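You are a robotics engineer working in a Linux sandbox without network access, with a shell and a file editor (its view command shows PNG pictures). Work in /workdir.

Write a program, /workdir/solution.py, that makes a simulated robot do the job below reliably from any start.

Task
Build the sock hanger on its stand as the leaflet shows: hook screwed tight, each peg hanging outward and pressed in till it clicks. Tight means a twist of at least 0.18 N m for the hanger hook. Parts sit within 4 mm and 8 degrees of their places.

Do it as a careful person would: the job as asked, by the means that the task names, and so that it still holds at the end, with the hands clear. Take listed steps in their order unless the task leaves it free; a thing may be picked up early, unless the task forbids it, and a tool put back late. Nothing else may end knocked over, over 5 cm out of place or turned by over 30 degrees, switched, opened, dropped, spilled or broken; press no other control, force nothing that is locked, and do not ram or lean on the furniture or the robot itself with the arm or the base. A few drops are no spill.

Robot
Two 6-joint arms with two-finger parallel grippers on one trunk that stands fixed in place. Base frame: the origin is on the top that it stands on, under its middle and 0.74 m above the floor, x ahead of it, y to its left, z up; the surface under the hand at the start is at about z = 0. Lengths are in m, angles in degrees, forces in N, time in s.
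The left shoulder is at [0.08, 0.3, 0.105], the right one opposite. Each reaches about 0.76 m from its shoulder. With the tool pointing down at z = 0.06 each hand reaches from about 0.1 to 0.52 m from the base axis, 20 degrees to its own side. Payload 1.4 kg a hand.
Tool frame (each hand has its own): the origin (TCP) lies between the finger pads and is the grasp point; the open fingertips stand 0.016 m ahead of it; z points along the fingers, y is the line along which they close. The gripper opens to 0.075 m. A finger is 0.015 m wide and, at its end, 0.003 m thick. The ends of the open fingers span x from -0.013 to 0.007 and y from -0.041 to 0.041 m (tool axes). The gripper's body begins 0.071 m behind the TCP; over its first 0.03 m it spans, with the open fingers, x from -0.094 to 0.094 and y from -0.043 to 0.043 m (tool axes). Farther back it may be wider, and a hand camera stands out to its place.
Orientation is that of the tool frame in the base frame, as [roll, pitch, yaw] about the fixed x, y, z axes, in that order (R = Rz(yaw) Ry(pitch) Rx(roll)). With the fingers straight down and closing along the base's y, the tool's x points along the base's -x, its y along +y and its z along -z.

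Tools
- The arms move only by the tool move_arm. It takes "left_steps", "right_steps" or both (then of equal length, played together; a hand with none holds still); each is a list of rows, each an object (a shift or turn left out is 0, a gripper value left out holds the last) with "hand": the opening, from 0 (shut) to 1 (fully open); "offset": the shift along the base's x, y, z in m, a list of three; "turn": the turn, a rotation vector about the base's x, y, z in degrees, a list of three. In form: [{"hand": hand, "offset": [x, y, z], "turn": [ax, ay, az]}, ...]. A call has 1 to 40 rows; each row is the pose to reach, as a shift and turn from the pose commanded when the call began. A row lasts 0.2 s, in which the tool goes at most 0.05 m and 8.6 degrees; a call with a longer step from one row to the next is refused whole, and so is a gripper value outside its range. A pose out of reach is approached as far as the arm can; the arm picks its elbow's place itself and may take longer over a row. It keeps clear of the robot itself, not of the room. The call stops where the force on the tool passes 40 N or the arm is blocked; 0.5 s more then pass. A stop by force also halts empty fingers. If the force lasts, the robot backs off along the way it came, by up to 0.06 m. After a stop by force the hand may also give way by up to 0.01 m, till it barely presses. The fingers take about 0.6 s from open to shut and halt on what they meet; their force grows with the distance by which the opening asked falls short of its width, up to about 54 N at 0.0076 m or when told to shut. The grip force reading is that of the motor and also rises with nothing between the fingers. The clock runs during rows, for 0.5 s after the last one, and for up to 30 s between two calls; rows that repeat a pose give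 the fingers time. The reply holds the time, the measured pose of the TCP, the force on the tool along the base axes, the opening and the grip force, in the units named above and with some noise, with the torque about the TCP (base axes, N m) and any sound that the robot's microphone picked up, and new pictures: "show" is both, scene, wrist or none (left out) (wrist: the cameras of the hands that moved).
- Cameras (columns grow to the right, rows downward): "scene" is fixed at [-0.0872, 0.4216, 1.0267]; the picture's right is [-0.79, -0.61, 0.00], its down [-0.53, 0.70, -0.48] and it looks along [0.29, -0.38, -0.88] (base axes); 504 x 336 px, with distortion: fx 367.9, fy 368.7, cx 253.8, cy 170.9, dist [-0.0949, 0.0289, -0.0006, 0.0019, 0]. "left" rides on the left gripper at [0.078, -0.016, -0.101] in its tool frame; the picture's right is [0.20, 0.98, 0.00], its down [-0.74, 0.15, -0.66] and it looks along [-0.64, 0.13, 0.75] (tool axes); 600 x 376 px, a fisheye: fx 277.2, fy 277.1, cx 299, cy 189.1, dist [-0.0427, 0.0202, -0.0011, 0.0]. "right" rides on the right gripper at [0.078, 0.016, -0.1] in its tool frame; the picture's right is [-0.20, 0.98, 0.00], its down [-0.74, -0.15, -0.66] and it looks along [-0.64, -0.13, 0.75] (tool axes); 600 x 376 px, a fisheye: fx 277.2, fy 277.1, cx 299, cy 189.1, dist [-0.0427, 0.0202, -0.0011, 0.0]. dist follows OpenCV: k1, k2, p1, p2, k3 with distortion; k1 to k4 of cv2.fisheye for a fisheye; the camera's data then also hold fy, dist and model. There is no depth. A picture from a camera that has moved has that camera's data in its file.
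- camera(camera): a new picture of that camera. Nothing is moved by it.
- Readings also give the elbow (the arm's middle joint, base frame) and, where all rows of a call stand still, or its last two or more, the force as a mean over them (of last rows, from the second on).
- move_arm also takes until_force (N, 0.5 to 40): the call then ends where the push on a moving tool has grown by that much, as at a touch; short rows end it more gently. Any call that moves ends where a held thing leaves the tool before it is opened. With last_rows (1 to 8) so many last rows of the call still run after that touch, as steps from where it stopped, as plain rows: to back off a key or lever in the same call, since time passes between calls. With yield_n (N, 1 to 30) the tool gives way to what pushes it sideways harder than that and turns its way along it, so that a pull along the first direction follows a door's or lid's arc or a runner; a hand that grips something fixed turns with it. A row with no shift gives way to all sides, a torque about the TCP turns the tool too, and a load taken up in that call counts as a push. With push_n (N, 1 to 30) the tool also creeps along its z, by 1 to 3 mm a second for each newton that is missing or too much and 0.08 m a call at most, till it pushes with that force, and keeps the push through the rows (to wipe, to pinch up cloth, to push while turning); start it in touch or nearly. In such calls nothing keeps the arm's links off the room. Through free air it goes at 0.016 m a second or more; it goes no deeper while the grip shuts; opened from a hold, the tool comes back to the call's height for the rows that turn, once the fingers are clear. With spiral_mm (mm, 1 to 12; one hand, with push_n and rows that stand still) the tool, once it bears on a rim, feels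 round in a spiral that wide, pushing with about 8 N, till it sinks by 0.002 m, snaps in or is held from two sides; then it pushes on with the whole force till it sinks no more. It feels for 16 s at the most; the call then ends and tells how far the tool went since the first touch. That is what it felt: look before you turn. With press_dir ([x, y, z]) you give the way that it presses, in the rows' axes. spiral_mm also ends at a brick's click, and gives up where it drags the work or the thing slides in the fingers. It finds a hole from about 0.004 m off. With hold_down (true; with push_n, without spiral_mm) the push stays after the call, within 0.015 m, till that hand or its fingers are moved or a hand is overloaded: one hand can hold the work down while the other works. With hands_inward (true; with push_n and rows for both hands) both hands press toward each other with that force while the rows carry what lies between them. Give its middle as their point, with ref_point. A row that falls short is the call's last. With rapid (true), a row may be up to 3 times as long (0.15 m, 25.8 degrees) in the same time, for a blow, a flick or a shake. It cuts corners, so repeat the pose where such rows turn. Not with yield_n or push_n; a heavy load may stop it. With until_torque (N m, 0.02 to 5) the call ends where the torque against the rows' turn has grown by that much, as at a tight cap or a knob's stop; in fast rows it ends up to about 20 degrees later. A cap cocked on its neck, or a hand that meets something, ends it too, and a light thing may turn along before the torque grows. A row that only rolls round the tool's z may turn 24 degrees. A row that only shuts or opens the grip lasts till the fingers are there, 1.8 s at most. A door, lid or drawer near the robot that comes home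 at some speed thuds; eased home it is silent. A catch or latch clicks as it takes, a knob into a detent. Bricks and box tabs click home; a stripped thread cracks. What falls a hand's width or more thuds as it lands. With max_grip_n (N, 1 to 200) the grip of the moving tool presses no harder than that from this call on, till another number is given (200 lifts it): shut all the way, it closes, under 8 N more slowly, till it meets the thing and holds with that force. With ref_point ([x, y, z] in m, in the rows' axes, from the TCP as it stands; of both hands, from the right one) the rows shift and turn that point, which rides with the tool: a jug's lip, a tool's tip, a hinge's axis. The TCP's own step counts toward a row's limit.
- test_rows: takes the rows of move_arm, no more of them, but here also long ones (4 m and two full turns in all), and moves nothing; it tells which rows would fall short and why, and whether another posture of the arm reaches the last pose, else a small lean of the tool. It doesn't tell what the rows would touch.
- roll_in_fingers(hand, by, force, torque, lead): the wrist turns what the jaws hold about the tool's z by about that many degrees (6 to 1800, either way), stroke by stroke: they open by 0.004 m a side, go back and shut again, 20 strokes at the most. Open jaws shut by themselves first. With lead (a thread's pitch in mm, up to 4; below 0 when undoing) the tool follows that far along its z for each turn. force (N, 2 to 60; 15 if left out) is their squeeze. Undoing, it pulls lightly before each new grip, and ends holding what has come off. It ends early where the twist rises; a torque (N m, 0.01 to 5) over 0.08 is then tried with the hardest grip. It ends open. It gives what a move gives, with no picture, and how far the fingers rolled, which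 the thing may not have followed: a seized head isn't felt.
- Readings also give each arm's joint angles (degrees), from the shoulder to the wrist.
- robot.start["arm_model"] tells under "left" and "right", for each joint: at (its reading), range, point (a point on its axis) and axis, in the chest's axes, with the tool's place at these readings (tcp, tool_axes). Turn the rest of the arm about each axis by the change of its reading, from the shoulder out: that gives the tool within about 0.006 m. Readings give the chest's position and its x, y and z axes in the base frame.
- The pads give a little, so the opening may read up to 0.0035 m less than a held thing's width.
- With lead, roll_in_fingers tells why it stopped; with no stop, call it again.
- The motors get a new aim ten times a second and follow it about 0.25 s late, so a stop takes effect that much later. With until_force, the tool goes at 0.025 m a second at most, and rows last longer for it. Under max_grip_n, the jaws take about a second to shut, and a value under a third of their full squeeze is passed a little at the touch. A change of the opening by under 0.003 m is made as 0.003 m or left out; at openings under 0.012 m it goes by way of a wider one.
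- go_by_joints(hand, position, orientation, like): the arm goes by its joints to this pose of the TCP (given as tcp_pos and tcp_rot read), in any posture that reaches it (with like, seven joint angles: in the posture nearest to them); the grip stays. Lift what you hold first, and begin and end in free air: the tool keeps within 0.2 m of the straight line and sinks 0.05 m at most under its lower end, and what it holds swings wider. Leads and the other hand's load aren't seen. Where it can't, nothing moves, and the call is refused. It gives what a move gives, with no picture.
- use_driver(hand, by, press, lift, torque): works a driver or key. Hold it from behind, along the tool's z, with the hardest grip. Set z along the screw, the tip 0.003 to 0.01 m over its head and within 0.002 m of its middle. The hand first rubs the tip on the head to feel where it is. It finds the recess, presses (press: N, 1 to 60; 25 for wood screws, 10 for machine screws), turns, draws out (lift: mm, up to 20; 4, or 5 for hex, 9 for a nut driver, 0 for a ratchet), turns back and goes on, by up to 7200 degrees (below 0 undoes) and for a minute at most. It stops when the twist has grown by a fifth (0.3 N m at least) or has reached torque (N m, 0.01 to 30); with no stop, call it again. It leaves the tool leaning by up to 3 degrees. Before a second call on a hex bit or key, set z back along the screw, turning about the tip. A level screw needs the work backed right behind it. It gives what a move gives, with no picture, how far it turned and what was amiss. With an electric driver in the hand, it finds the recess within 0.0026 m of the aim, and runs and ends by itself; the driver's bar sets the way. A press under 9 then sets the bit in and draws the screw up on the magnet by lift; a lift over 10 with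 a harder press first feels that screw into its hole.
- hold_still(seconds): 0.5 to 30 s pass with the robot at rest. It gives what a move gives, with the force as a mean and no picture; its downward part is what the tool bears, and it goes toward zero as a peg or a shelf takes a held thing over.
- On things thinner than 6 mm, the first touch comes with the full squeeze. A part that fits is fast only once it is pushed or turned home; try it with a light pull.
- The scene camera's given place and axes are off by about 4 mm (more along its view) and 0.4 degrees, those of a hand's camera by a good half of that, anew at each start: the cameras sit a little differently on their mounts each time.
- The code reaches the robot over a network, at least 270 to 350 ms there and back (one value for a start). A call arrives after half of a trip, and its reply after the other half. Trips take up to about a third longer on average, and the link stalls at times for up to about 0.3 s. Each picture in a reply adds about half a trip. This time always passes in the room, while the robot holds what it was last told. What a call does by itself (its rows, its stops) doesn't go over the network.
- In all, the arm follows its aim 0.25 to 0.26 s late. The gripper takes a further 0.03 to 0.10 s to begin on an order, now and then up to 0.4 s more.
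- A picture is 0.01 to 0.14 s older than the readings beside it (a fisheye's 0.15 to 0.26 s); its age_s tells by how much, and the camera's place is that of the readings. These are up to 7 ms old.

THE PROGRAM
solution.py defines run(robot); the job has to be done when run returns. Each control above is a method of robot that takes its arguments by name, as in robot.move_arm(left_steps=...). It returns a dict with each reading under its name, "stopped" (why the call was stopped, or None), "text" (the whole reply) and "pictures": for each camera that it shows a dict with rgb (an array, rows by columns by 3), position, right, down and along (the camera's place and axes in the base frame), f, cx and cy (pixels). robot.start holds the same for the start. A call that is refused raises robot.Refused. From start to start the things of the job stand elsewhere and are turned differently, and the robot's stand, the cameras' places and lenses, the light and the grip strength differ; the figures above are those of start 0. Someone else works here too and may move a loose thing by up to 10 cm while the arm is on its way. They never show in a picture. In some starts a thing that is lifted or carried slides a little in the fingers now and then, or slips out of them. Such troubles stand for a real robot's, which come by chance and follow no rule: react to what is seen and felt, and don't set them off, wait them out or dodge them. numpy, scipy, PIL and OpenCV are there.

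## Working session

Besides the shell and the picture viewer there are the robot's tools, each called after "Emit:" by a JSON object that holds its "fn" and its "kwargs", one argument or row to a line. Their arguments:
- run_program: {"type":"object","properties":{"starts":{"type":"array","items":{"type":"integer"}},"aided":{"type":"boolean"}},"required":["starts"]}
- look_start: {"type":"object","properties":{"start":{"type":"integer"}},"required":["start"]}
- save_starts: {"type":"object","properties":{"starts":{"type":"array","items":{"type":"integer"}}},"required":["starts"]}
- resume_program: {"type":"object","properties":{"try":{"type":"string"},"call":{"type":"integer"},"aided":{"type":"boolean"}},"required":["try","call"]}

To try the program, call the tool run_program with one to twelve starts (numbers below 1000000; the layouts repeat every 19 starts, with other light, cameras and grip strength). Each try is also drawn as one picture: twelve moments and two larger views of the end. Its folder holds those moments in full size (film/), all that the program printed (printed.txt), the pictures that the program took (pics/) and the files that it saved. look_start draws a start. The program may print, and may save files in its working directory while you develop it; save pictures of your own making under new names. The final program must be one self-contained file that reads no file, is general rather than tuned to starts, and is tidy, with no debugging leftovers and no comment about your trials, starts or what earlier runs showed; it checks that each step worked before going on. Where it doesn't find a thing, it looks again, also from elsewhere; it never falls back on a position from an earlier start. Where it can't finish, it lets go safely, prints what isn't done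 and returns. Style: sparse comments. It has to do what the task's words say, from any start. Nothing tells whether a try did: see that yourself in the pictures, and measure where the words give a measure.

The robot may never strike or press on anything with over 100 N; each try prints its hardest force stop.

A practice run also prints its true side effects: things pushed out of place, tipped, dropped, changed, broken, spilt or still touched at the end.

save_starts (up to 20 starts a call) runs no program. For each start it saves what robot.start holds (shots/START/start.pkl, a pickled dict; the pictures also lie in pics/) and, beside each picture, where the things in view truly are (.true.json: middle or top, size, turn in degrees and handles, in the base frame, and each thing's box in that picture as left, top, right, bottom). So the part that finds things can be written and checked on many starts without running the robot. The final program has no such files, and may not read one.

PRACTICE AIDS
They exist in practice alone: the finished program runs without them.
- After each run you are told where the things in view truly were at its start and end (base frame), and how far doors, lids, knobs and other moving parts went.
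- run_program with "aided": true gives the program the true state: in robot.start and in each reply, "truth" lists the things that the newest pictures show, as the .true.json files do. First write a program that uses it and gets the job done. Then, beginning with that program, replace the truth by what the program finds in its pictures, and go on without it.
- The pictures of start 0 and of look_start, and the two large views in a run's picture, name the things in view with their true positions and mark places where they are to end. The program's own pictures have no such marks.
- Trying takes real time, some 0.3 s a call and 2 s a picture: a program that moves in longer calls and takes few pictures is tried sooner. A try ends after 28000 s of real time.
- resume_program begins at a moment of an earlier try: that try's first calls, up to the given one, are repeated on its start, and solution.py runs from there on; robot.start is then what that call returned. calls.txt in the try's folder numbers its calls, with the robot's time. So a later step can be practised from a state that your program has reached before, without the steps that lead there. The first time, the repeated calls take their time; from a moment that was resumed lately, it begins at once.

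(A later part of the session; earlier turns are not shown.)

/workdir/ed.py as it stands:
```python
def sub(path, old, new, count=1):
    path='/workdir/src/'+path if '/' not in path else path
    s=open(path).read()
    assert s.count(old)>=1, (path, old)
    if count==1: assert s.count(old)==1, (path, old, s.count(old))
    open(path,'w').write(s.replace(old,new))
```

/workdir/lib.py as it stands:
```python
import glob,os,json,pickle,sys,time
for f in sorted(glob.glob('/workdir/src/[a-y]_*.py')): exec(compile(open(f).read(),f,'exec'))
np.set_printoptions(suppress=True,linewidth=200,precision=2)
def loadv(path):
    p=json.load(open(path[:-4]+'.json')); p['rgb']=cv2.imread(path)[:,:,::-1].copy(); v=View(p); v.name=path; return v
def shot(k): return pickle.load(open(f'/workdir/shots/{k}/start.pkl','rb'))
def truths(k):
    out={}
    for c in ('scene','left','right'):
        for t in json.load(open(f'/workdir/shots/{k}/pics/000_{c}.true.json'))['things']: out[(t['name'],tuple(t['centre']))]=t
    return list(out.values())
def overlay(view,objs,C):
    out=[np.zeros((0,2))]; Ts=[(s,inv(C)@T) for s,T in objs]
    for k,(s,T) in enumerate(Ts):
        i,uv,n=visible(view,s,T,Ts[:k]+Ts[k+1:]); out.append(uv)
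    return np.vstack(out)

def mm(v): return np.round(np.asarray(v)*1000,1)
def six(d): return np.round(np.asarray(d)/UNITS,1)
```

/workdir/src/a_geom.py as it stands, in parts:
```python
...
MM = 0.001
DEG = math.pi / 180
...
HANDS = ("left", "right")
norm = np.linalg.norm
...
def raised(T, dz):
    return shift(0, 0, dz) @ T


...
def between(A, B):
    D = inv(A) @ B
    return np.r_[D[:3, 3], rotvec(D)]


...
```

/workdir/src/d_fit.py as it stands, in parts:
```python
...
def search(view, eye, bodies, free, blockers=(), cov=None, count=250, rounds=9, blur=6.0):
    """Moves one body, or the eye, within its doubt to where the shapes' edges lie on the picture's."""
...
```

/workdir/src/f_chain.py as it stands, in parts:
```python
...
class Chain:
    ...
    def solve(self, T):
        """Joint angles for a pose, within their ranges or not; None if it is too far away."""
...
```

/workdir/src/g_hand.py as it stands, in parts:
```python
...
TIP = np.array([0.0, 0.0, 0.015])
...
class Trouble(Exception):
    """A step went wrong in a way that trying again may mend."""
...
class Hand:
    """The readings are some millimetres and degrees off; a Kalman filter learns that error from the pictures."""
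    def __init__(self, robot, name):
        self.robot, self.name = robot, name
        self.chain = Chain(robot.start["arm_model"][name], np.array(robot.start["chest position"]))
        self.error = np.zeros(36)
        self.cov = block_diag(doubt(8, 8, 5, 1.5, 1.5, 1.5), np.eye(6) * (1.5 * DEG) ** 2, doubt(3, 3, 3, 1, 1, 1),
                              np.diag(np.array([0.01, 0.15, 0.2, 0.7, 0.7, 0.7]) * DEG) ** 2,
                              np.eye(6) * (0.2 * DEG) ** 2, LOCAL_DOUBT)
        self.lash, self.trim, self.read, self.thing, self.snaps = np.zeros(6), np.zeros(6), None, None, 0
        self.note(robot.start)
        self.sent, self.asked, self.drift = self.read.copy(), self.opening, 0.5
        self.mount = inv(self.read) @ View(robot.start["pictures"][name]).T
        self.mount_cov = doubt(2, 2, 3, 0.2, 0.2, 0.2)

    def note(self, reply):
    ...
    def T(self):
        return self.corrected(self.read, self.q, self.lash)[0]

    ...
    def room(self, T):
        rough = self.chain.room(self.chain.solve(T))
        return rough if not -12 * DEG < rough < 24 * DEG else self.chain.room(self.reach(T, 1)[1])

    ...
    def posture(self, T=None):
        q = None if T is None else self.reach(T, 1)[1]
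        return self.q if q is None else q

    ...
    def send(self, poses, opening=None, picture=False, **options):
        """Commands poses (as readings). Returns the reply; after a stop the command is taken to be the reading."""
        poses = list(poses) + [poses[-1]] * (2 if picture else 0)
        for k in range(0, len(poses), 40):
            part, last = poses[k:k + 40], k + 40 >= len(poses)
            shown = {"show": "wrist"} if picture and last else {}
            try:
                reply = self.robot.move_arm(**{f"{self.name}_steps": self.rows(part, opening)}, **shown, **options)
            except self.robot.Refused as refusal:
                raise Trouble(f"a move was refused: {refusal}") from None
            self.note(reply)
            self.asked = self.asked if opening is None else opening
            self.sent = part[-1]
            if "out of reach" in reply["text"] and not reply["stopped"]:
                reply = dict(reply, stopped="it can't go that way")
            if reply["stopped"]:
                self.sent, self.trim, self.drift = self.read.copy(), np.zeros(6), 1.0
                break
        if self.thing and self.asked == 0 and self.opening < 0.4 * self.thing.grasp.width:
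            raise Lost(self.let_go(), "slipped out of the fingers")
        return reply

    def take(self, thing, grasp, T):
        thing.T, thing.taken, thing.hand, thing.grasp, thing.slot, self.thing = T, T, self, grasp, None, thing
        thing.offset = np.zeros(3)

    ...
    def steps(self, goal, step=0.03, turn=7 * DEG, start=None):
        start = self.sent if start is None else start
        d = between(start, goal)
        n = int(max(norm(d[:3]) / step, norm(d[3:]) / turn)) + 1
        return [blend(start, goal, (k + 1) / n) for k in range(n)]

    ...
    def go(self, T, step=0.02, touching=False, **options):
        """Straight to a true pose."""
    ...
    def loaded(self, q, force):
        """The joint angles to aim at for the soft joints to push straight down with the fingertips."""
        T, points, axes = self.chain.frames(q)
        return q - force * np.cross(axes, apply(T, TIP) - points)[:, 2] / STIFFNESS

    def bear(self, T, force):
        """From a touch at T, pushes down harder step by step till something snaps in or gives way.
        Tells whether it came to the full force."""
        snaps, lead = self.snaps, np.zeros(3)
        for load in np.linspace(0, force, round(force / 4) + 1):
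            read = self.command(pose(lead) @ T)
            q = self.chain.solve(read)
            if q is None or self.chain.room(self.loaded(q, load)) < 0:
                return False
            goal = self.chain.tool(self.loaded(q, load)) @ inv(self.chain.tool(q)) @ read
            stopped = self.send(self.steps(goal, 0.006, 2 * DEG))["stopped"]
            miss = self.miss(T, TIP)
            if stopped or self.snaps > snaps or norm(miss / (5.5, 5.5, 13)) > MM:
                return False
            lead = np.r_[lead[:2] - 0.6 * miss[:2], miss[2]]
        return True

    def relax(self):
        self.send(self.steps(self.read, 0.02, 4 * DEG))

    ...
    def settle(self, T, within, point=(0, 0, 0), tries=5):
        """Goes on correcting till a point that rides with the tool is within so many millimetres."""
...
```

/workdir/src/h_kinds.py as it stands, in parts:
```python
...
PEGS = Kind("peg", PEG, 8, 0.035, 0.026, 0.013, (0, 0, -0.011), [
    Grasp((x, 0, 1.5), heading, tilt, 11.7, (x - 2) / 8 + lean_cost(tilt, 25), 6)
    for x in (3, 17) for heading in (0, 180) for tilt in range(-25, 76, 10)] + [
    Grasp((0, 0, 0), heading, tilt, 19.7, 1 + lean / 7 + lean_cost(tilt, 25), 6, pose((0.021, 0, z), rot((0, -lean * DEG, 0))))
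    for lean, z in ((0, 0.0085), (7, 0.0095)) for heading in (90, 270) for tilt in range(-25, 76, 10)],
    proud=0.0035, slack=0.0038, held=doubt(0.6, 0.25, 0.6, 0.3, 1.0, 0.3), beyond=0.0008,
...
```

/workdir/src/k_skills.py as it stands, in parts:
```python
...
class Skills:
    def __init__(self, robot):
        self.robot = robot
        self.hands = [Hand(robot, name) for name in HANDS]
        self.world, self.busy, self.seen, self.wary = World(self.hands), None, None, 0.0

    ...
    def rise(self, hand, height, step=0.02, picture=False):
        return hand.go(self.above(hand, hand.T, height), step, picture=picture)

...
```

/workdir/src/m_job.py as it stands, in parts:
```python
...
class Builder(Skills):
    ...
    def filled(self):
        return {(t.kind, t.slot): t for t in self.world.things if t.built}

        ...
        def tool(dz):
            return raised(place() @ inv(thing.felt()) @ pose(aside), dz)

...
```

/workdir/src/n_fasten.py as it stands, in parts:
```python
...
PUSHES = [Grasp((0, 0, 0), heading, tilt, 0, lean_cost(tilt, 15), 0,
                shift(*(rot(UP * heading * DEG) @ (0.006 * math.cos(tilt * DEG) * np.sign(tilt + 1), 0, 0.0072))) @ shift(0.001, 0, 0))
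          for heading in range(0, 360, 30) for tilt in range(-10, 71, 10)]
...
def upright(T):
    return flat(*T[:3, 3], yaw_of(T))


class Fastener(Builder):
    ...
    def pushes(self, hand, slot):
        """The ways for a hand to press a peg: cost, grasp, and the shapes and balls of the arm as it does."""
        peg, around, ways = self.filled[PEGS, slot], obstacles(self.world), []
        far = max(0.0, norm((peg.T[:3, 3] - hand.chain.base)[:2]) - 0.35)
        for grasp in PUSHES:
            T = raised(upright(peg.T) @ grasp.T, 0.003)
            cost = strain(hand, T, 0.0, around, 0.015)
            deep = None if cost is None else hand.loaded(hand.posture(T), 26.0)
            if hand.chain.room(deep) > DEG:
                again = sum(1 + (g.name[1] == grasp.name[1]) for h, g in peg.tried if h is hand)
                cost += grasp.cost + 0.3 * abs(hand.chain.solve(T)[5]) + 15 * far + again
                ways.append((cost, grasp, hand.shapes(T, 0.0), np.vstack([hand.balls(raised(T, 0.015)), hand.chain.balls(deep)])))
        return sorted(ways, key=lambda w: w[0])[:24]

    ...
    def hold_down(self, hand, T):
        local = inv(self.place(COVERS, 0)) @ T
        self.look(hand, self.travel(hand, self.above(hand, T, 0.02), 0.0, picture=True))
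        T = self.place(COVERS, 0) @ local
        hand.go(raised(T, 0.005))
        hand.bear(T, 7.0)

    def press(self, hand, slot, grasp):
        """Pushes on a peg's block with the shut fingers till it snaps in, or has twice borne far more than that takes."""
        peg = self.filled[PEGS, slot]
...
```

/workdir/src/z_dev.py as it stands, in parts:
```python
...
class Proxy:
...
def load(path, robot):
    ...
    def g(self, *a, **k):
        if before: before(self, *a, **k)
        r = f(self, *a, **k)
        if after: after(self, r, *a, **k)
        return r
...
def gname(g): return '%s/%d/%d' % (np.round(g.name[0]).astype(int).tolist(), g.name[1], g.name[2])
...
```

View /workdir/m.png

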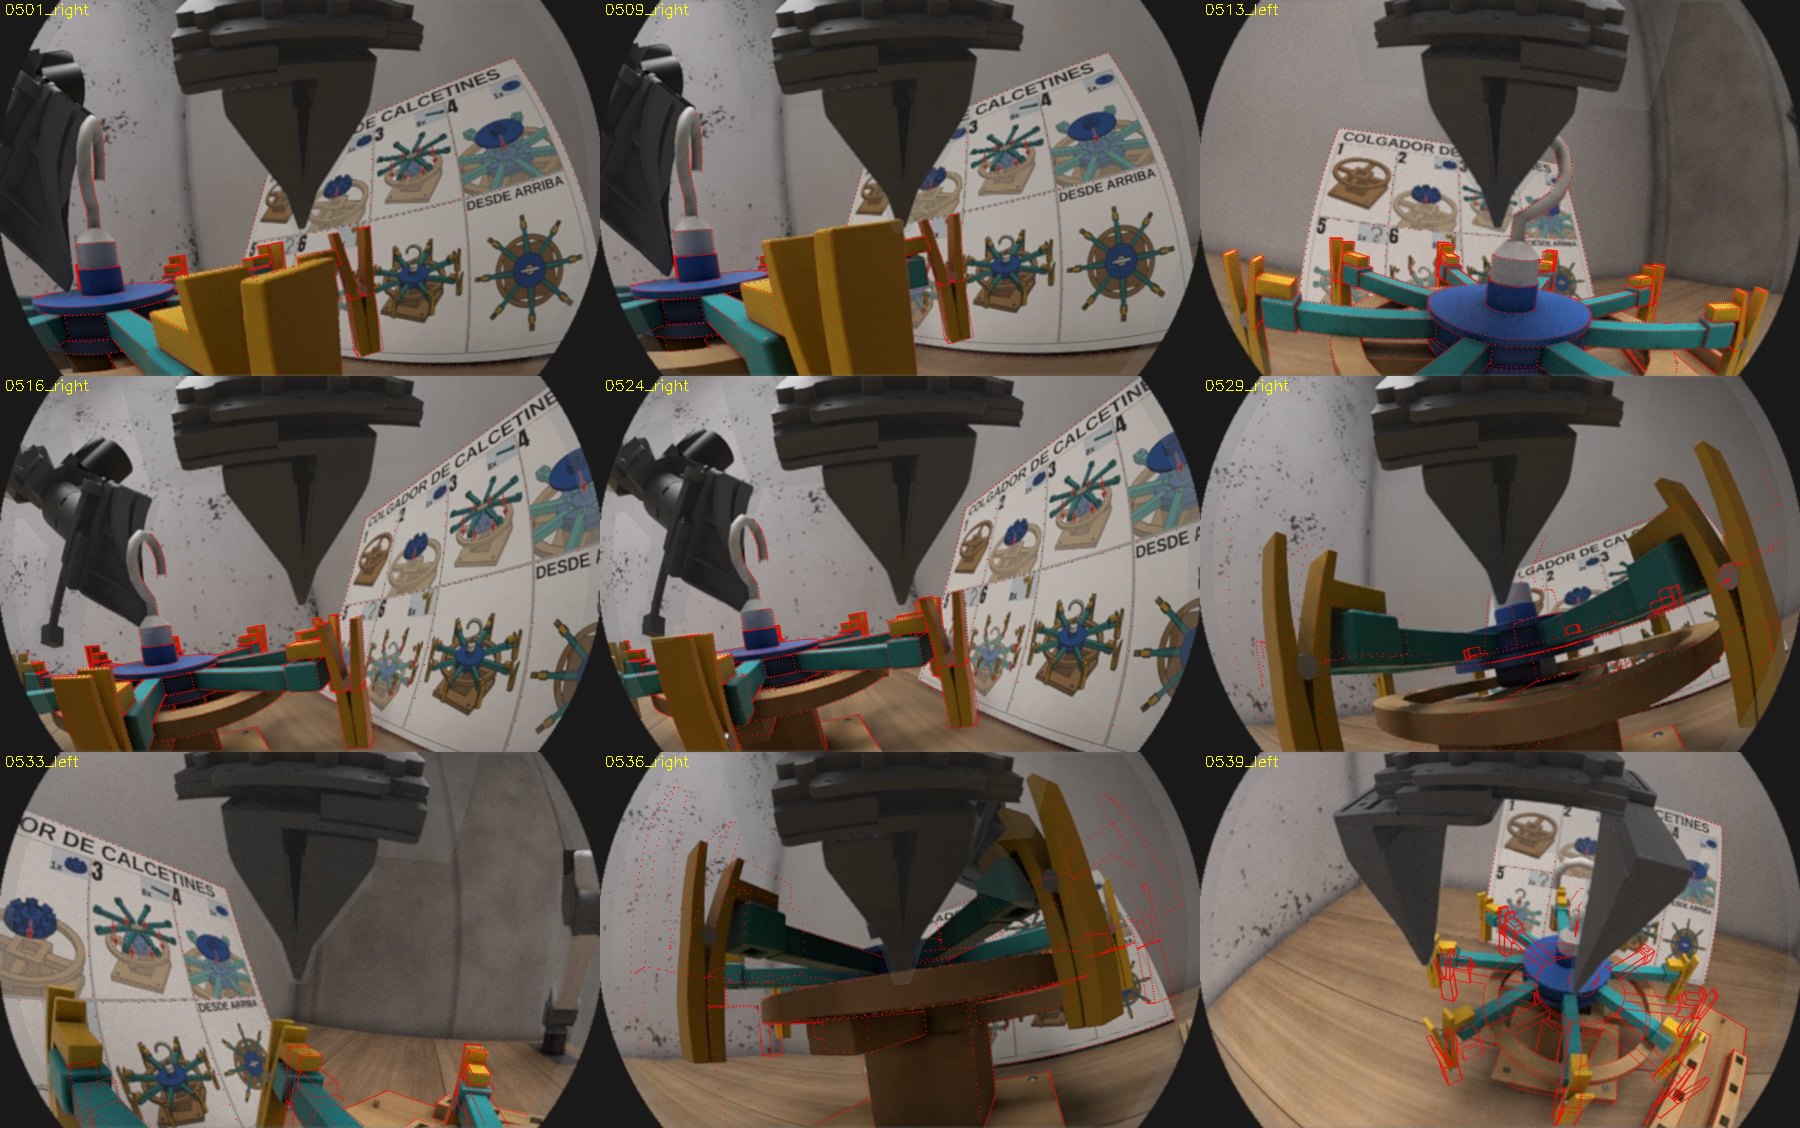

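```bash
cd /workdir && grep -l "blocked" runs/*/printed.txt; grep -h "blocked" runs/02[3-9]*/printed.txt | cut -c1-150 | head -20; cat dev.py | head -60; ls exp; cat exp/e7.py | head -40; for r in runs/028_start5927 runs/026_start66 runs/023_start51; do echo $r; grep -E "PRESS|bear|blocked" $r/printed.txt | cut -c1-200 | awk '/PRESSED/{print prev; print} /PRESS /{print} /blocked/{print} {if ($0 ~ /bear/) prev=$0}'; done
```

```text
runs/013_start2/printed.txt
runs/020_start28/printed.txt
runs/029_start7621/printed.txt
[507]     move_arm stopped: stopped in row 8 (right hand): the arm was blocked (hand on something outside); the commanded pose is now the measured one
[522]     move_arm stopped: stopped in row 7 (right hand): the arm was blocked (hand on something outside); the commanded pose is now the measured one
from lib import *
exec(open('/workdir/src/z_dev.py').read())
def looks(run):
    """(call, picture path, record) for every look of a run; record = name,mount,width,q,lash,read,eyeT,prior,items"""
    run=glob.glob('/workdir/runs/%s*'%run)[0]; out=[]
    pics=[(p,np.array(json.load(open(p[:-4]+'.json'))['position'])) for p in sorted(glob.glob(run+'/pics/*_left.png')+glob.glob(run+'/pics/*_right.png'))]
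    for f in sorted(glob.glob(run+'/ov/*.pkl')):
        d=pickle.load(open(f,'rb')); name,read=d[0],d[5]
        want=apply(read,(0.078,0.016 if name=='right' else -0.016,-0.1005))
        c=[(norm(p[1]-want),k) for k,p in enumerate(pics) if name in p[0]][:3]
        if not c: continue
        k=next((k for e,k in c if e<0.003),None)
        if k is None: continue
        out.append((int(f[-8:-4]),pics[k][0],d)); pics=pics[k+1:]
    return out
e1.py
e2.py
e3.py
e4.py
e5.py
e6.py
e7.py
p1.py
p2.py
p3.py
# the final program with logging
def after_home(s,r,t,slot):
    d=between(s.place(t.kind,slot),t.T)
    if norm(d[:3])<0.02: log('   HOME?',t.kind.name,slot,six(d),r)
wrap_method(Builder,'is_home',after_home)
wrap_method(Hand,'take',lambda s,r,t,g,T: log('   took',t.kind.name,six(between(g.T,inv(T))),'open',mm(s.opening)))
_fh=Skills.follow_held
def fh(s,view,eye,hand,others):
    b=hand.thing.taken; r=_fh(s,view,eye,hand,others)
    if hand.thing.taken is not b: log('   SLID',six(between(inv(b),inv(hand.thing.taken))),'%.2f'%r.score)
    return r
Skills.follow_held=fh
BEAR=[None]
_send=Hand.send
def send(s,*a,**k):
    r=_send(s,*a,**k)
    if BEAR[0] is not None: log('   bear',s.name,'miss',mm(s.miss(BEAR[0],TIP)),'rot',six(between(BEAR[0],s.T))[3:],'F',s.force)
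    return r
Hand.send=send
_bear=Hand.bear
def bear(s,T,f):
    BEAR[0]=T
    try: return _bear(s,T,f)
    finally: BEAR[0]=None
Hand.bear=bear
wrap_method(Builder,'make_room',lambda s,r: log('ROOM after',brief(s.world.leaflet.T)),lambda s: log('ROOM before',brief(s.world.leaflet.T)))
wrap_method(Builder,'set_down',before=lambda s,h,spot: log('SET DOWN',h.thing.kind.name,brief(spot)))
wrap_method(Hand,'sweep',lambda s,r,T,c,a,**k: a<0 and log('   sweep %.0f'%(a/DEG),'Mz',s.torque[2],'open',mm(s.opening),'F',s.force))
wrap_method(Fastener,'straddle',lambda s,r,*a: log('STROKE',gname(r[1]),'z',mm(s.filled[HOOKS,0].T[2,3]-s.place(HOOKS,0)[2,3])))
wrap_method(Fastener,'tighten',lambda s,r,*a: log('TIGHTEN',r))
wrap_method(Fastener,'skew',lambda s,r: log('SKEW %.2f'%(r/DEG),'Mz',s.busy.torque[2]))
wrap_method(Fastener,'plan_pressing',lambda s,r,*a: log('PRESS',r[0].name,{k:gname(g) for k,g in r[2].items()},'hold',mm(r[1][:3,3]-s.world.stand.T[:3,3]),round(heading_of(r[1])/DEG),round(180-tilt_of(r[1])/DEG)))
wrap_method(Fastener,'press',lambda s,r,h,slot,g: log('PRESSED',slot,s.filled[PEGS,slot].fast))
wrap_method(World,'add',before=lambda s,t: log('   ADD',t.kind.name,brief(t.T),'sure %.2f'%t.sure,'askew' if t.askew else ''))
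wrap_method(World,'lose',before=lambda s,t: log('LOSE',t.kind.name,brief(t.T)))
STAGE=[None]
def stage(job):
    t=job.to_do(); name=t[0][0].translate({ord(c):None for c in '0123456789'}) if t else 'end'
    if name!=STAGE[0]:
        STAGE[0]=name; save(job,name)
runs/028_start5927
[507] PRESS left {0: '[0, 0, 0]/240/10', 1: '[0, 0, 0]/150/40', 5: '[0, 0, 0]/270/50', 6: '[0, 0, 0]/270/20', 7: '[0, 0, 0]/240/10'} hold [ -2.1 -38.2 121. ] 87 50
[520]    bear left miss [ 4.   2.5 -4.6] rot [-0.7  0.1  0.4] F [ 5.8 -2.6 13.1]
[522] PRESSED 5 False
[530]    bear left miss [-0.8  2.7 -5.1] rot [-0.8  1.5  0.1] F [ 3.6 -0.2 19. ]
[532] PRESSED 6 True
[542]    bear left miss [-0.7  1.  -4.2] rot [-0.4  0.8  0. ] F [-1.9  1.2 18.1]
[544] PRESSED 7 True
[552]    bear left miss [ 0.1  1.  -3.5] rot [-0.3 -0.5 -0. ] F [-0.4 -0.3 19.2]
[554] PRESSED 0 True
[561]    bear left miss [-1.5  3.3 -6.8] rot [-0.4  1.3  0.8] F [-1.4  0.7 17.2]
[563] PRESSED 1 False
[566] PRESS right {1: '[0, 0, 0]/240/40', 2: '[0, 0, 0]/180/20', 3: '[0, 0, 0]/120/20', 4: '[0, 0, 0]/90/30', 5: '[0, 0, 0]/90/60'} hold [  0.2  39.8 119.7] -92 60
[581]    bear right miss [ 1.  -4.4 -9.5] rot [ 2.3  1.8 -0.3] F [-0.7 -3.9 19.7]
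[583] PRESSED 1 True
[592]    bear right miss [ 0.4 -0.7 -2.6] rot [ 0.4 -0.5 -0.2] F [ 0.5 -0.7 18.1]
[594] PRESSED 2 True
[603]    bear right miss [ 0.1 -1.3 -2.8] rot [0.5 0.8 0. ] F [-0.4 -1.4 19.3]
[605] PRESSED 3 True
[614]    bear right miss [-1.  -2.2 -4.7] rot [ 0.6  0.7 -0.1] F [-2.4 -0.4 18.6]
[616] PRESSED 4 True
[623]    bear right miss [ 5.5 -1.3 -4.4] rot [ 1.5  0.3 -1.2] F [-5.2 -0.7  9.1]
[625] PRESSED 5 False
[628] PRESS right {5: '[0, 0, 0]/60/40'} hold [-31.9  19.5 121.4] -32 50
[642]    bear right miss [-1.5 -2.8 -7.5] rot [ 0.7  1.1 -0.2] F [-4.5 -3.5 17.7]
[644] PRESSED 5 True
runs/026_start66
[654] PRESS left {0: '[0, 0, 0]/240/10', 1: '[0, 0, 0]/150/40', 6: '[0, 0, 0]/300/20', 7: '[0, 0, 0]/240/10'} hold [  0.3 -37.7 120.7] 89 50
[667]    bear left miss [-1.5 -1.6 -3.8] rot [ 0.9  0.3 -0.1] F [-0.3  1.8 19. ]
[669] PRESSED 6 True
[679]    bear left miss [-0.1 -1.4 -3.1] rot [ 0.7 -0.3  0. ] F [ 1.1 -0.6 18.2]
[681] PRESSED 7 True
[689]    bear left miss [-1.2 -0.3 -2.6] rot [-0.2  0.9 -0.2] F [-1.   0.2 16.7]
[691] PRESSED 0 True
[699]    bear left miss [-3.9  2.4 -9.7] rot [0.3 1.8 0.4] F [-1.   0.3 19.6]
[701] PRESSED 1 True
[704] PRESS right {2: '[0, 0, 0]/180/20', 3: '[0, 0, 0]/120/20', 4: '[0, 0, 0]/90/30'} hold [  0.4  40.5 119.4] -90 60
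[718]    bear right miss [-1.3 -1.  -2.3] rot [-0.2  1.   0.1] F [ 1.1  1.2 19.9]
[720] PRESSED 2 True
[729]    bear right miss [-1.2  0.2 -3.4] rot [-1.2  0.3  0.5] F [ 1.9  3.2 21.1]
[731] PRESSED 3 True
[740]    bear right miss [-3.4 -1.4 -6. ] rot [-1.2  0.8  0.5] F [-0.5  0.  19. ]
[742] PRESSED 4 True
[745] PRESS left {5: '[0, 0, 0]/300/30'} hold [-34.3 -19.1 119.6] 29 60
[761]    bear left miss [-3.   0.8 -5.5] rot [ 0.9  1.2 -0.7] F [ 1.4  0.  19. ]
[763] PRESSED 5 True
runs/023_start51
[486] PRESS left {0: '[0, 0, 0]/270/10', 5: '[0, 0, 0]/300/20', 6: '[0, 0, 0]/270/20', 7: '[0, 0, 0]/270/10'} hold [ -9.8 -39.  119.5] 75 60
[501]    bear left depth 71.1 miss [ 0.4 -0.4 -6.7] F [-6.   1.4 21.6]
[503] PRESSED 5 True
[511]    bear left depth 54.1 miss [ 1.1 -1.3 -6.2] F [-3.6  0.3 20.3]
[513] PRESSED 6 True
[521]    bear left depth 35.7 miss [ 0.4  0.6 -4.3] F [-1.2 -0.3 16.9]
[523] PRESSED 7 True
[530]    bear left depth 30.0 miss [-1.6  0.1 -3.7] F [-2.1 -1.3 20.8]
[532] PRESSED 0 True
[534] PRESS right {2: '[0, 0, 0]/180/40', 3: '[0, 0, 0]/150/40', 4: '[0, 0, 0]/90/50'} hold [-18.3  34.  121.2] -62 50
[546]    bear right depth 28.2 miss [ 2.4  4.6 -2.1] F [ 0.   1.5 11.3]
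[548] PRESSED 2 False
[556]    bear right depth 37.7 miss [ 4.4  6.9 -3. ] F [0.4 0.  7.9]
[558] PRESSED 3 False
[564]    bear right depth 20.0 miss [ 2.9  5.8 -3. ] F [-6.  -8.3 -2.1]
[566] PRESSED 4 False
[568] PRESS right {2: '[0, 0, 0]/210/40', 3: '[0, 0, 0]/180/40', 4: '[0, 0, 0]/120/60'} hold [-18.5  33.2 121.1] -61 50
[579]    bear right depth 38.8 miss [ 2.   7.3 -2.9] F [-0.6 -2.5  7.7]
[581] PRESSED 2 False
[589]    bear right depth 53.2 miss [ 1.3  4.4 -5.2] F [ -6.8 -10.2   8.9]
[591] PRESSED 3 False
[596]    bear right depth 20.0 miss [ 4.7  6.  -1.2] F [2.  2.  3.7]
[598] PRESSED 4 False
[600] PRESS left {1: '[0, 0, 0]/150/20', 2: '[0, 0, 0]/120/40'} hold [ 28.5 -24.9 117.5] 106 70
[614]    bear left depth 29.9 miss [-2.1 -0.8 -5.4] F [-5.8  0.6 21.6]
[616] PRESSED 1 True
[620]    bear left depth 19.6 miss [ 4.4 -4.3 -1.4] F [-3.8  1.4  9.3]
[622] PRESSED 2 False
[624] PRESS right {2: '[0, 0, 0]/210/40', 4: '[0, 0, 0]/90/60'} hold [-12.1  35.9 121.1] -73 50
[635]    bear right depth 32.0 miss [ 0.7  5.7 -2.1] F [0.9 1.1 7.4]
[637] PRESSED 2 False
[643]    bear right depth 20.0 miss [ 4.   5.5 -1.9] F [0.8 1.6 2.4]
[645] PRESSED 4 False
[647] PRESS right {2: '[0, 0, 0]/240/50', 4: '[0, 0, 0]/120/60'} hold [-12.   35.5 121.1] -73 50
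[654]    bear right depth 8.0 miss [ 2.8  5.3 -0.6] F [1.6 3.3 2. ]
[656] PRESSED 2 False
[660]    bear right depth 20.0 miss [ 3.3  5.8 -1.6] F [6.2 6.8 4.2]
[662] PRESSED 4 False
[664] PRESS left {4: '[0, 0, 0]/300/50'} hold [-27.1 -30.6 119.5] 47 60
[670] PRESS left {3: '[0, 0, 0]/120/20'} hold [-38.3  -0.4 117.7] 32 70
[683]    bear left depth 43.2 miss [ 1.5 -1.3 -4.6] F [-4.   1.3 17.7]
[685] PRESSED 3 True
[687] PRESS left {4: '[0, 0, 0]/300/30'} hold [-27.6 -27.3 117.7] 77 70
[700]    bear left depth 55.5 miss [ 0.5 -2.6 -5.7] F [-1.3  2.6 19.7]
[702] PRESSED 4 True
[704] PRESS left {2: '[0, 0, 0]/150/40'} hold [ 28.5 -26.1 117.6] 106 70
[716]    bear left depth 34.9 miss [ 4.1 -3.6 -6.2] F [-7.5  0.3 17.3]
[718] PRESSED 2 True
```

```bash
cd /workdir && cat > t62.py <<'EOF'
from dev import *
import re,sys
class R: 
    Refused=Exception; start={}; last={}
for run in sys.argv[1:]:
    run=glob.glob('runs/%s*'%run)[0]
    txt=open(run+'/printed.txt').read()
    n=int(re.search(r'\[(\d+)\] CHECKPOINT pressing',txt).group(1))
    job=load(run+'/ck_%04d.pkl'%n,R())
    G={gname(g):g for g in PUSHES}
    print(run)
    for l in txt.split('\n'):
        m=re.match(r'\[\d+\] PRESS (\w+) (\{.*\})',l)
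        if m: hand=[h for h in job.hands if h.name==m.group(1)][0]; gs=eval(m.group(2))
        m=re.match(r'\[\d+\]    bear (\w+) miss \[(.*?)\].* F \[(.*)\]',l)
        if m: last=m.group(2),m.group(3)
        if 'blocked' in l: print('   BLOCKED')
        m=re.match(r'\[\d+\] PRESSED (\d) (\w+)',l)
        if m:
            slot=int(m.group(1)); g=G[gs[slot]]; T=upright(job.filled[PEGS,slot].T)@g.T; q=hand.posture(T)
            ql=hand.loaded(q,20.0); d=between(hand.chain.tool(q),hand.chain.tool(ql))
            print(hand.name,slot,gs[slot],'reach %.2f'%norm((T[:3,3]-hand.chain.base)[:2]),'lag20 %.0f'%(1000*norm(d[:3])),'dq20',np.round((ql-q)/DEG,0),m.group(2),'miss',last[0],'F',last[1])
EOF
python3 t62.py 029_start7621 029_start5726 028_start5927 026_start66; grep -h -B6 "blocked" runs/013_start2/printed.txt runs/020_start28/printed.txt | cut -c1-200 | head -40
```

```text
runs/029_start7621
left 5 [0, 0, 0]/300/30 reach 0.44 lag20 81 dq20 [0. 6. 4. 6. 5. 0.] True miss -2.3  0.1 -5.8 F -2.7 -0.6 18.3
left 6 [0, 0, 0]/270/20 reach 0.41 lag20 65 dq20 [0. 6. 4. 4. 1. 0.] True miss -2.8 -0.  -4.4 F -2.6 -1.4 17.6
left 7 [0, 0, 0]/270/10 reach 0.33 lag20 45 dq20 [ 0.  5.  4.  1. -1.  0.] True miss -0.9  0.7 -3.9 F  1.8  0.8 20. 
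left 0 [0, 0, 0]/240/10 reach 0.24 lag20 35 dq20 [ 0.  3.  4.  1. -0.  0.] True miss -0.8 -0.5 -3.1 F  1.   0.  20.5
left 1 [0, 0, 0]/120/40 reach 0.19 lag20 59 dq20 [0. 2. 4. 6. 8. 0.] True miss -3.6  1.  -6.7 F  0.1  0.9 21.3
right 2 [0, 0, 0]/210/40 reach 0.54 lag20 134 dq20 [ 0.  7.  5. 14.  2. -0.] True miss -1.6 -4.3 -8.9 F  0.5  0.1 21. 
right 3 [0, 0, 0]/120/40 reach 0.55 lag20 130 dq20 [ 0.  8.  5. 13. -3.  0.] True miss -3.3 -3.8 -9.  F  0.5  2.6 20.2
   BLOCKED
right 4 [0, 0, 0]/90/60 reach 0.63 lag20 209 dq20 [ 0.  9.  6. 22. -1.  0.] False miss 3.7 5.5 4.4 F -0.5 -0.9 -0.3
   BLOCKED
right 4 [0, 0, 0]/120/60 reach 0.63 lag20 192 dq20 [ 0.  9.  6. 20.  5. -0.] False miss 3.4 4.7 4.2 F -0.3 -0.5  0.9
runs/029_start5726
right 2 [0, 0, 0]/210/30 reach 0.38 lag20 91 dq20 [ 0.  5.  5. 10. -3. -0.] True miss -4.3 -2.6 -7.1 F -2.4 -0.9 18.6
right 3 [0, 0, 0]/180/20 reach 0.33 lag20 68 dq20 [ 0.  5.  4.  7.  0. -0.] True miss -2.2 -1.7 -4.  F -0.6 -0.8 19. 
right 4 [0, 0, 0]/120/10 reach 0.38 lag20 53 dq20 [ 0.  5.  4.  2.  1. -0.] True miss -0.2 -0.7 -4.9 F -1.6  0.3 18.1
right 5 [0, 0, 0]/90/20 reach 0.47 lag20 85 dq20 [ 0.  7.  4.  7.  1. -0.] True miss -2.8 -2.2 -6.3 F -3.3 -1.9 18.3
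right 6 [0, 0, 0]/90/50 reach 0.54 lag20 126 dq20 [ 0.  7.  5. 10. 10.  0.] True miss  -2.6  -1.2 -10.8 F  0.1  0.  20.1
left 7 [0, 0, 0]/300/20 reach 0.45 lag20 71 dq20 [ 0.  6.  4.  4. -1.  0.] True miss -1.2 -0.2 -3.2 F -0.4  0.1 19.3
left 0 [0, 0, 0]/240/20 reach 0.36 lag20 58 dq20 [ 0.  5.  4.  4. -0.  0.] True miss -1.5 -0.  -3.7 F -1.   0.6 17.1
left 1 [0, 0, 0]/180/20 reach 0.30 lag20 52 dq20 [0. 4. 4. 4. 0. 0.] True miss -0.6  1.6 -2.8 F -0.3 -1.  18.7
runs/028_start5927
left 5 [0, 0, 0]/270/50 reach 0.52 lag20 112 dq20 [ 0.  7.  4.  7. 11. -0.] False miss  4.   2.5 -4.6 F  5.8 -2.6 13.1
left 6 [0, 0, 0]/270/20 reach 0.46 lag20 74 dq20 [ 0.  6.  4.  5.  1. -0.] True miss -0.8  2.7 -5.1 F  3.6 -0.2 19. 
left 7 [0, 0, 0]/240/10 reach 0.37 lag20 46 dq20 [ 0.  5.  4.  0.  0. -0.] True miss -0.7  1.  -4.2 F -1.9  1.2 18.1
left 0 [0, 0, 0]/240/10 reach 0.31 lag20 39 dq20 [ 0.  4.  4.  0.  2. -0.] True miss  0.1  1.  -3.5 F -0.4 -0.3 19.2
left 1 [0, 0, 0]/150/40 reach 0.34 lag20 105 dq20 [ 0.  5.  5. 13. -3. -0.] False miss -1.5  3.3 -6.8 F -1.4  0.7 17.2
right 1 [0, 0, 0]/240/40 reach 0.38 lag20 107 dq20 [ 0.  5.  5. 13.  1. -0.] True miss  1.  -4.4 -9.5 F -0.7 -3.9 19.7
right 2 [0, 0, 0]/180/20 reach 0.34 lag20 52 dq20 [ 0.  4.  4.  3.  1. -0.] True miss  0.4 -0.7 -2.6 F  0.5 -0.7 18.1
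right 3 [0, 0, 0]/120/20 reach 0.38 lag20 57 dq20 [ 0.  5.  4.  3.  1. -0.] True miss  0.1 -1.3 -2.8 F -0.4 -1.4 19.3
right 4 [0, 0, 0]/90/30 reach 0.47 lag20 91 dq20 [ 0.  6.  5.  8.  2. -0.] True miss -1.  -2.2 -4.7 F -2.4 -0.4 18.6
right 5 [0, 0, 0]/90/60 reach 0.54 lag20 125 dq20 [ 0.  7.  5.  9. 13. -1.] False miss  5.5 -1.3 -4.4 F -5.2 -0.7  9.1
right 5 [0, 0, 0]/60/40 reach 0.54 lag20 122 dq20 [ 0.  7.  5. 11.  4. -0.] True miss -1.5 -2.8 -7.5 F -4.5 -3.5 17.7
runs/026_start66
left 6 [0, 0, 0]/300/20 reach 0.44 lag20 71 dq20 [ 0.  6.  4.  5. -1.  0.] True miss -1.5 -1.6 -3.8 F -0.3  1.8 19. 
left 7 [0, 0, 0]/240/10 reach 0.35 lag20 43 dq20 [ 0.  5.  4. -1. -1.  0.] True miss -0.1 -1.4 -3.1 F  1.1 -0.6 18.2
left 0 [0, 0, 0]/240/10 reach 0.29 lag20 34 dq20 [ 0.  4.  4. -1. -0.  0.] True miss -1.2 -0.3 -2.6 F -1.   0.2 16.7
left 1 [0, 0, 0]/150/40 reach 0.31 lag20 99 dq20 [ 0.  4.  5. 13. -4.  0.] True miss -3.9  2.4 -9.7 F -1.   0.3 19.6
right 2 [0, 0, 0]/180/20 reach 0.37 lag20 63 dq20 [ 0.  5.  4.  5. -1.  0.] True miss -1.3 -1.  -2.3 F  1.1  1.2 19.9
right 3 [0, 0, 0]/120/20 reach 0.41 lag20 68 dq20 [ 0.  6.  4.  5. -1.  0.] True miss -1.2  0.2 -3.4 F  1.9  3.2 21.1
right 4 [0, 0, 0]/90/30 reach 0.50 lag20 105 dq20 [ 0.  7.  5. 10. -0.  0.] True miss -3.4 -1.4 -6.  F -0.5  0.  19. 
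left 5 [0, 0, 0]/300/30 reach 0.51 lag20 97 dq20 [0. 7. 5. 8. 2. 0.] True miss -3.   0.8 -5.5 F  1.4  0.  19. 
[3]     move_arm stopped: stopped in row 7 (right hand): the arm was blocked (forearm on something outside); the commanded pose is now the measured one ['the right forearm leant on something, up to 13
--
    ~~~~~~~~~^^^^^^^^^^^^^^^
  File "solution.py", line 1440, in park
    self.travel(hand, T)
    ~~~~~~~~~~~^^^^^^^^^
  File "solution.py", line 1431, in travel
    raise Trouble(f"the {hand.name} arm was stopped: {reply['stopped']}")
<run_path>.Trouble: the right arm was stopped: stopped in row 7 (right hand): the arm was blocked (forearm on something outside); the commanded pose is now the measured one
--
[171] look left eye [-0.3  0.2  0.3  0.  -0.  -0.1] stand:0.84/229 leaf:0.68/37 arm:0.77/56 arm:0.82/221 arm:0.84/218 hub:0.81/308 arm:0.99/4 arm:0.89/159 arm:0.90/230 *arm:0.79/85[-0.3 0.2 0.3 -0.1 -
[171]    part off [ 1.3  0.5 -1.1 -0.   0.1  0.8] tip -1.1 F [-0.8  0.4  0.2] M [ 0.01 -0.01  0.  ] lag [-0.4 -0.7 -1.3]
[174] look left eye [-0.3  0.3 -0.1 -0.  -0.  -0. ] stand:0.86/268 leaf:0.64/78 arm:1.00/11 arm:0.83/222 arm:0.80/226 hub:0.79/274 arm:0.88/93 arm:0.89/232 arm:0.82/223[-0.1 0.3 -0.7 -0.1 0.3 0.2] 0.3
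[174]    released arm [408.5  86.4  90.2] yaw 46.0 tilt 0.3
[174]    HOME? arm 6 [ 0.2  0.  -0.5 -0.1  0.3  0.8] True
[174] PLAN arm [154.1 314.1   7.3] left [0, 0, -2]/0/5 slot 2 RELAY [233.  315.1   0. ] yaw -100.0 tilt 0.0
[175]     move_arm stopped: stopped in row 25 (left hand): the arm was blocked (arm near the robot's body); the commanded pose is now the measured one ['stops so far: 1', "stopped in row 25 (left hand
Setback: the left arm was stopped: stopped in row 25 (left hand): the arm was blocked (arm near the robot's body); the commanded pose is now the measured one.
```

```bash
cd /workdir && cat > _e.py <<'EOF'
from ed import sub
sub('g_hand.py', '''        self.lash, self.trim, self.read, self.thing, self.snaps = np.zeros(6), np.zeros(6), None, None, 0
''', '''        self.lash, self.trim, self.read, self.thing, self.snaps = np.zeros(6), np.zeros(6), None, None, 0
        self.mate = None
''')
sub('g_hand.py', '''        """Commands poses (as readings). Returns the reply; after a stop the command is taken to be the reading."""''',
 '''        """Commands poses (as readings) and returns the reply. A stop sets both arms' commands to their readings."""''')
sub('g_hand.py', '''            if "out of reach" in reply["text"] and not reply["stopped"]:
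                reply = dict(reply, stopped="it can't go that way")
            if reply["stopped"]:
                self.sent, self.trim, self.drift = self.read.copy(), np.zeros(6), 1.0
                break
''', '''            if reply["stopped"]:
                self.mate.note(reply)
                self.mate.anchor()
            elif "out of reach" in reply["text"]:
                reply = dict(reply, stopped="it can't go that way")
            if reply["stopped"]:
                self.anchor()
                break
''')
sub('g_hand.py', '''    def take(self, thing, grasp, T):''', '''    def anchor(self):
        self.sent, self.trim, self.drift = self.read.copy(), np.zeros(6), 1.0

    def take(self, thing, grasp, T):''')
sub('g_hand.py', '''    def bear(self, T, force):''', '''    def give(self, q, force):
        return norm(between(self.chain.tool(q), self.chain.tool(self.loaded(q, force)))[:3])

    def bear(self, T, force):''')
sub('g_hand.py', '''        for load in np.linspace(0, force, round(force / 4) + 1):''',
 '''        for load in np.linspace(0, force, round(max(force / 4, self.give(self.q, force) / 0.024)) + 1):''')
sub('g_hand.py', '''            stopped = self.send(self.steps(goal, 0.006, 2 * DEG))["stopped"]
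            miss = self.miss(T, TIP)
            if stopped or self.snaps > snaps or norm(miss / (5.5, 5.5, 13)) > MM:
''', '''            self.insist(self.send(self.steps(goal, 0.006, 2 * DEG)))
            miss = self.miss(T, TIP)
            if self.snaps > snaps or norm(miss / (5.5, 5.5, 13)) > MM:
''')
sub('g_hand.py', '''    def anchor(self):''', '''    def insist(self, reply):
        if reply["stopped"]:
            raise Trouble(f"the {self.name} arm was stopped: {reply['stopped']}")

    def anchor(self):''')
sub('k_skills.py', '''        if reply["stopped"]:
            raise Trouble(f"the {hand.name} arm was stopped: {reply['stopped']}")
''', '''        hand.insist(reply)
''')
sub('k_skills.py', '''        self.hands = [Hand(robot, name) for name in HANDS]
''', '''        self.hands = left, right = [Hand(robot, name) for name in HANDS]
        left.mate, right.mate = right, left
''')
sub('n_fasten.py', '''        far = max(0.0, norm((peg.T[:3, 3] - hand.chain.base)[:2]) - 0.35)
''', '')
sub('n_fasten.py', '''            deep = None if cost is None else hand.loaded(hand.posture(T), 26.0)
            if hand.chain.room(deep) > DEG:
''', '''            if cost is None:
                continue
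            q = hand.posture(T)
            deep = hand.loaded(q, 26.0)
            if hand.chain.room(deep) > DEG:
''')
sub('n_fasten.py', '''0.3 * abs(hand.chain.solve(T)[5]) + 15 * far + again''', '''0.3 * abs(q[5]) + (hand.give(q, 26.0) / 0.085) ** 2 + again''')
sub('n_fasten.py', '''        hand.go(raised(T, 0.005))
        hand.bear(T, 7.0)
''', '''        hand.go(raised(T, 0.005))
        hand.settle(raised(T, 0.004), (3, 3, 3), TIP, 2)
        if not hand.bear(T, 7.0):
            raise Trouble("the hanger can't be held down")
''')
sub('n_fasten.py', '''        finally:
            hand.relax()
            reply = self.rise(hand, 0.02, 0.01, True)
        peg.fast = hand.snaps > snaps or (borne and peg.borne)
        peg.borne = borne
''', '''        finally:
            peg.fast = hand.snaps > snaps
            hand.relax()
            reply = self.rise(hand, 0.02, 0.01, True)
        peg.fast, peg.borne = peg.fast or (borne and peg.borne), borne
''')
EOF
python3 _e.py; grep -n "other(" src/*.py | head -30; grep -n "def other" -A3 src/i_world.py; grep -h "bear" runs/02[6-9]*/printed.txt | grep -v depth | awk '{print}' | grep -B1 -A2 "miss" | head -0; for r in runs/029_start5726 runs/029_start7621 runs/028_start5927 runs/026_start66; do grep -A7 "PRESS " $r/printed.txt | grep bear | cut -c1-120; done
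```

```text
src/i_world.py:63:    def other(self, hand):
src/j_plan.py:22:    other = world.other(hand)
src/k_skills.py:26:        world.mask_robot(view, eye.T, [world.other(hand)])
src/k_skills.py:222:        self.park(self.world.other(hand))
src/n_fasten.py:133:            holder = self.world.other(hand)
src/n_fasten.py:196:        holder = self.world.other(hand)
63:    def other(self, hand):
64-        return self.hands[hand is self.hands[0]]
65-
66-    def of(self, kind, built=None):
[489]    bear left miss [ 1.1 -0.5  0.6] rot [-0.2 -0.2  0.3] F [1.2 0.6 2.2]
[490]    bear left miss [-0.5 -0.3 -0.1] rot [-0.1  0.1  0.1] F [-6.1  0.3  1.5]
[491]    bear left miss [ 1.4 -0.6 -1.3] rot [-0.3  0.4  0.2] F [-2.2 -0.7  5.9]
[495]    bear right miss [0.2 0.2 0.2] rot [-0.1  0.1 -0.1] F [-0.2  2.1  3.1]
[552]    bear right miss [-1.1  0.5  0.5] rot [-0.2  0.  -0.2] F [-6.6 -2.9 -0.2]
[553]    bear right miss [-2.  -1.1 -0.3] rot [-0.6  0.3  0.2] F [-3.5 -1.9  1.9]
[554]    bear right miss [-1.7 -2.4 -1.5] rot [-0.6  0.6  0.8] F [1.3 0.7 7.5]
[557]    bear left miss [ 0.3 -1.6  1.9] rot [ 0.1 -0.1 -0.2] F [ 4.2 -2.1  2.8]
[409]    bear right miss [2.6 0.3 3.6] rot [ 0.3 -0.5 -0.2] F [0.9 2.3 2.9]
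[410]    bear right miss [-1.   0.1 -0.2] rot [ 0.2  0.  -0. ] F [-2.9 -5.   2.9]
[411]    bear right miss [-1.   0.4 -1.7] rot [ 0.3 -0.3 -0.1] F [1.9 1.7 6.6]
[416]    bear left miss [ 0.7 -0.2  1.3] rot [ 0.  -0.1 -0. ] F [ 0.6 -0.2  1.7]
[474]    bear left miss [ 0.9 -0.2  0.8] rot [-0.  -0.1  0.1] F [0.2 1.  0. ]
[475]    bear left miss [-1.   0.4  0.1] rot [-0.   0.4 -0.1] F [-0.5  0.2  4. ]
[476]    bear left miss [-1.7  0.5 -1.2] rot [-0.   0.7 -0.4] F [1.2 0.2 7.8]
[481]    bear right miss [0.4 0.1 1.6] rot [ 0.2 -0.2 -0.1] F [3.1 4.1 2.7]
[515]    bear left miss [17.2 -0.7 24.5] rot [-2.  -5.2  3.2] F [-1.1  0.7  2.4]
[531]    bear right miss [-0.8  0.   1.9] rot [-0.1 -0.   0.2] F [-0.1  0.9  1.2]
[510]    bear right miss [0.7 0.4 1.2] rot [-0.  -0.2 -0.3] F [ 0.3 -0.1  1.6]
[511]    bear right miss [ 1.4  0.6 -0.1] rot [ 0.1 -0.1 -0.7] F [ 1.6 -0.7  4.9]
[512]    bear right miss [ 3.3 -0.7 -1.1] rot [ 0.6  0.3 -0.8] F [-2.7 -0.7  4.9]
[517]    bear left miss [ 0.5 -1.7  0.2] rot [ 0.2 -0.5  0.3] F [ 4.3 -0.7  1.8]
[570]    bear left miss [-0.8 -1.4  1.2] rot [-0.1 -0.   0.4] F [2.8 2.1 2.7]
[571]    bear left miss [-1.2  0.7 -0.5] rot [0.3 0.4 0.4] F [-1.5 -0.5  3.5]
[572]    bear left miss [ 1.5 -0.6 -2. ] rot [0.1 0.4 0.6] F [-2.8 -0.2  4.7]
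[576]    bear right miss [ 0.7 -0.4  1.1] rot [-0.2 -0.1 -0.1] F [0.5 1.  1. ]
[631]    bear left miss [ 0.2 -0.4  0.4] rot [-0.1 -0.2 -0.1] F [ 4.5 -3.9  3.4]
[632]    bear left miss [-1.1  0.1 -1.3] rot [-0.   0.3  0. ] F [-2.3  3.3  2.1]
[633]    bear left miss [-0.9 -0.3 -2.4] rot [0.1 0.  0.1] F [-3.2  0.7  6. ]
[637]    bear right miss [0.9 1.3 0.8] rot [ 0.  -0.3 -0.2] F [3.1 0.8 1.4]
[657]    bear right miss [-0.9  0.9  0.9] rot [-0.2 -0.2  0. ] F [-3.3 -2.7 -0.6]
[658]    bear right miss [-0.1 -0.7 -0. ] rot [-0.2 -0.1 -0.3] F [-0.8  0.8  3.3]
[659]    bear right miss [ 0.2 -1.1 -0.6] rot [0. 0. 0.] F [0.7 0.9 8. ]
[662]    bear left miss [0.7 0.4 1.2] rot [-0.  -0.3 -0.3] F [ 9.2 -3.5  5.1]
[708]    bear left miss [ 0.7 -0.3  1.9] rot [-0.1  0.   0.1] F [-0.8 -0.5  0.8]
[709]    bear left miss [-0.7  0.5  0.1] rot [ 0.1  0.3 -0.2] F [-4.8  0.9  1.6]
[710]    bear left miss [-0.2  1.3 -0.9] rot [-0.   0.6 -0.2] F [ 0.3 -0.2  8.1]
[713]    bear right miss [0.6 0.2 1.6] rot [ 0.  -0.2 -0.1] F [-3.2 -2.1 -1.1]
[749]    bear right miss [-0.3  1.1  1.2] rot [-0.   0.   0.1] F [2.3 3.  0.9]
[750]    bear right miss [-0.1  0.2 -0.4] rot [ 0.   0.2 -0.1] F [2.1 1.8 3.7]
[751]    bear right miss [-0.7  0.9 -1.7] rot [-0.1  0.1  0.1] F [-1.7 -3.7  5.9]
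[756]    bear left miss [ 0.5 -0.8  1.7] rot [-0.  -0.2  0.2] F [ 1.5 -0.1  0.9]
```

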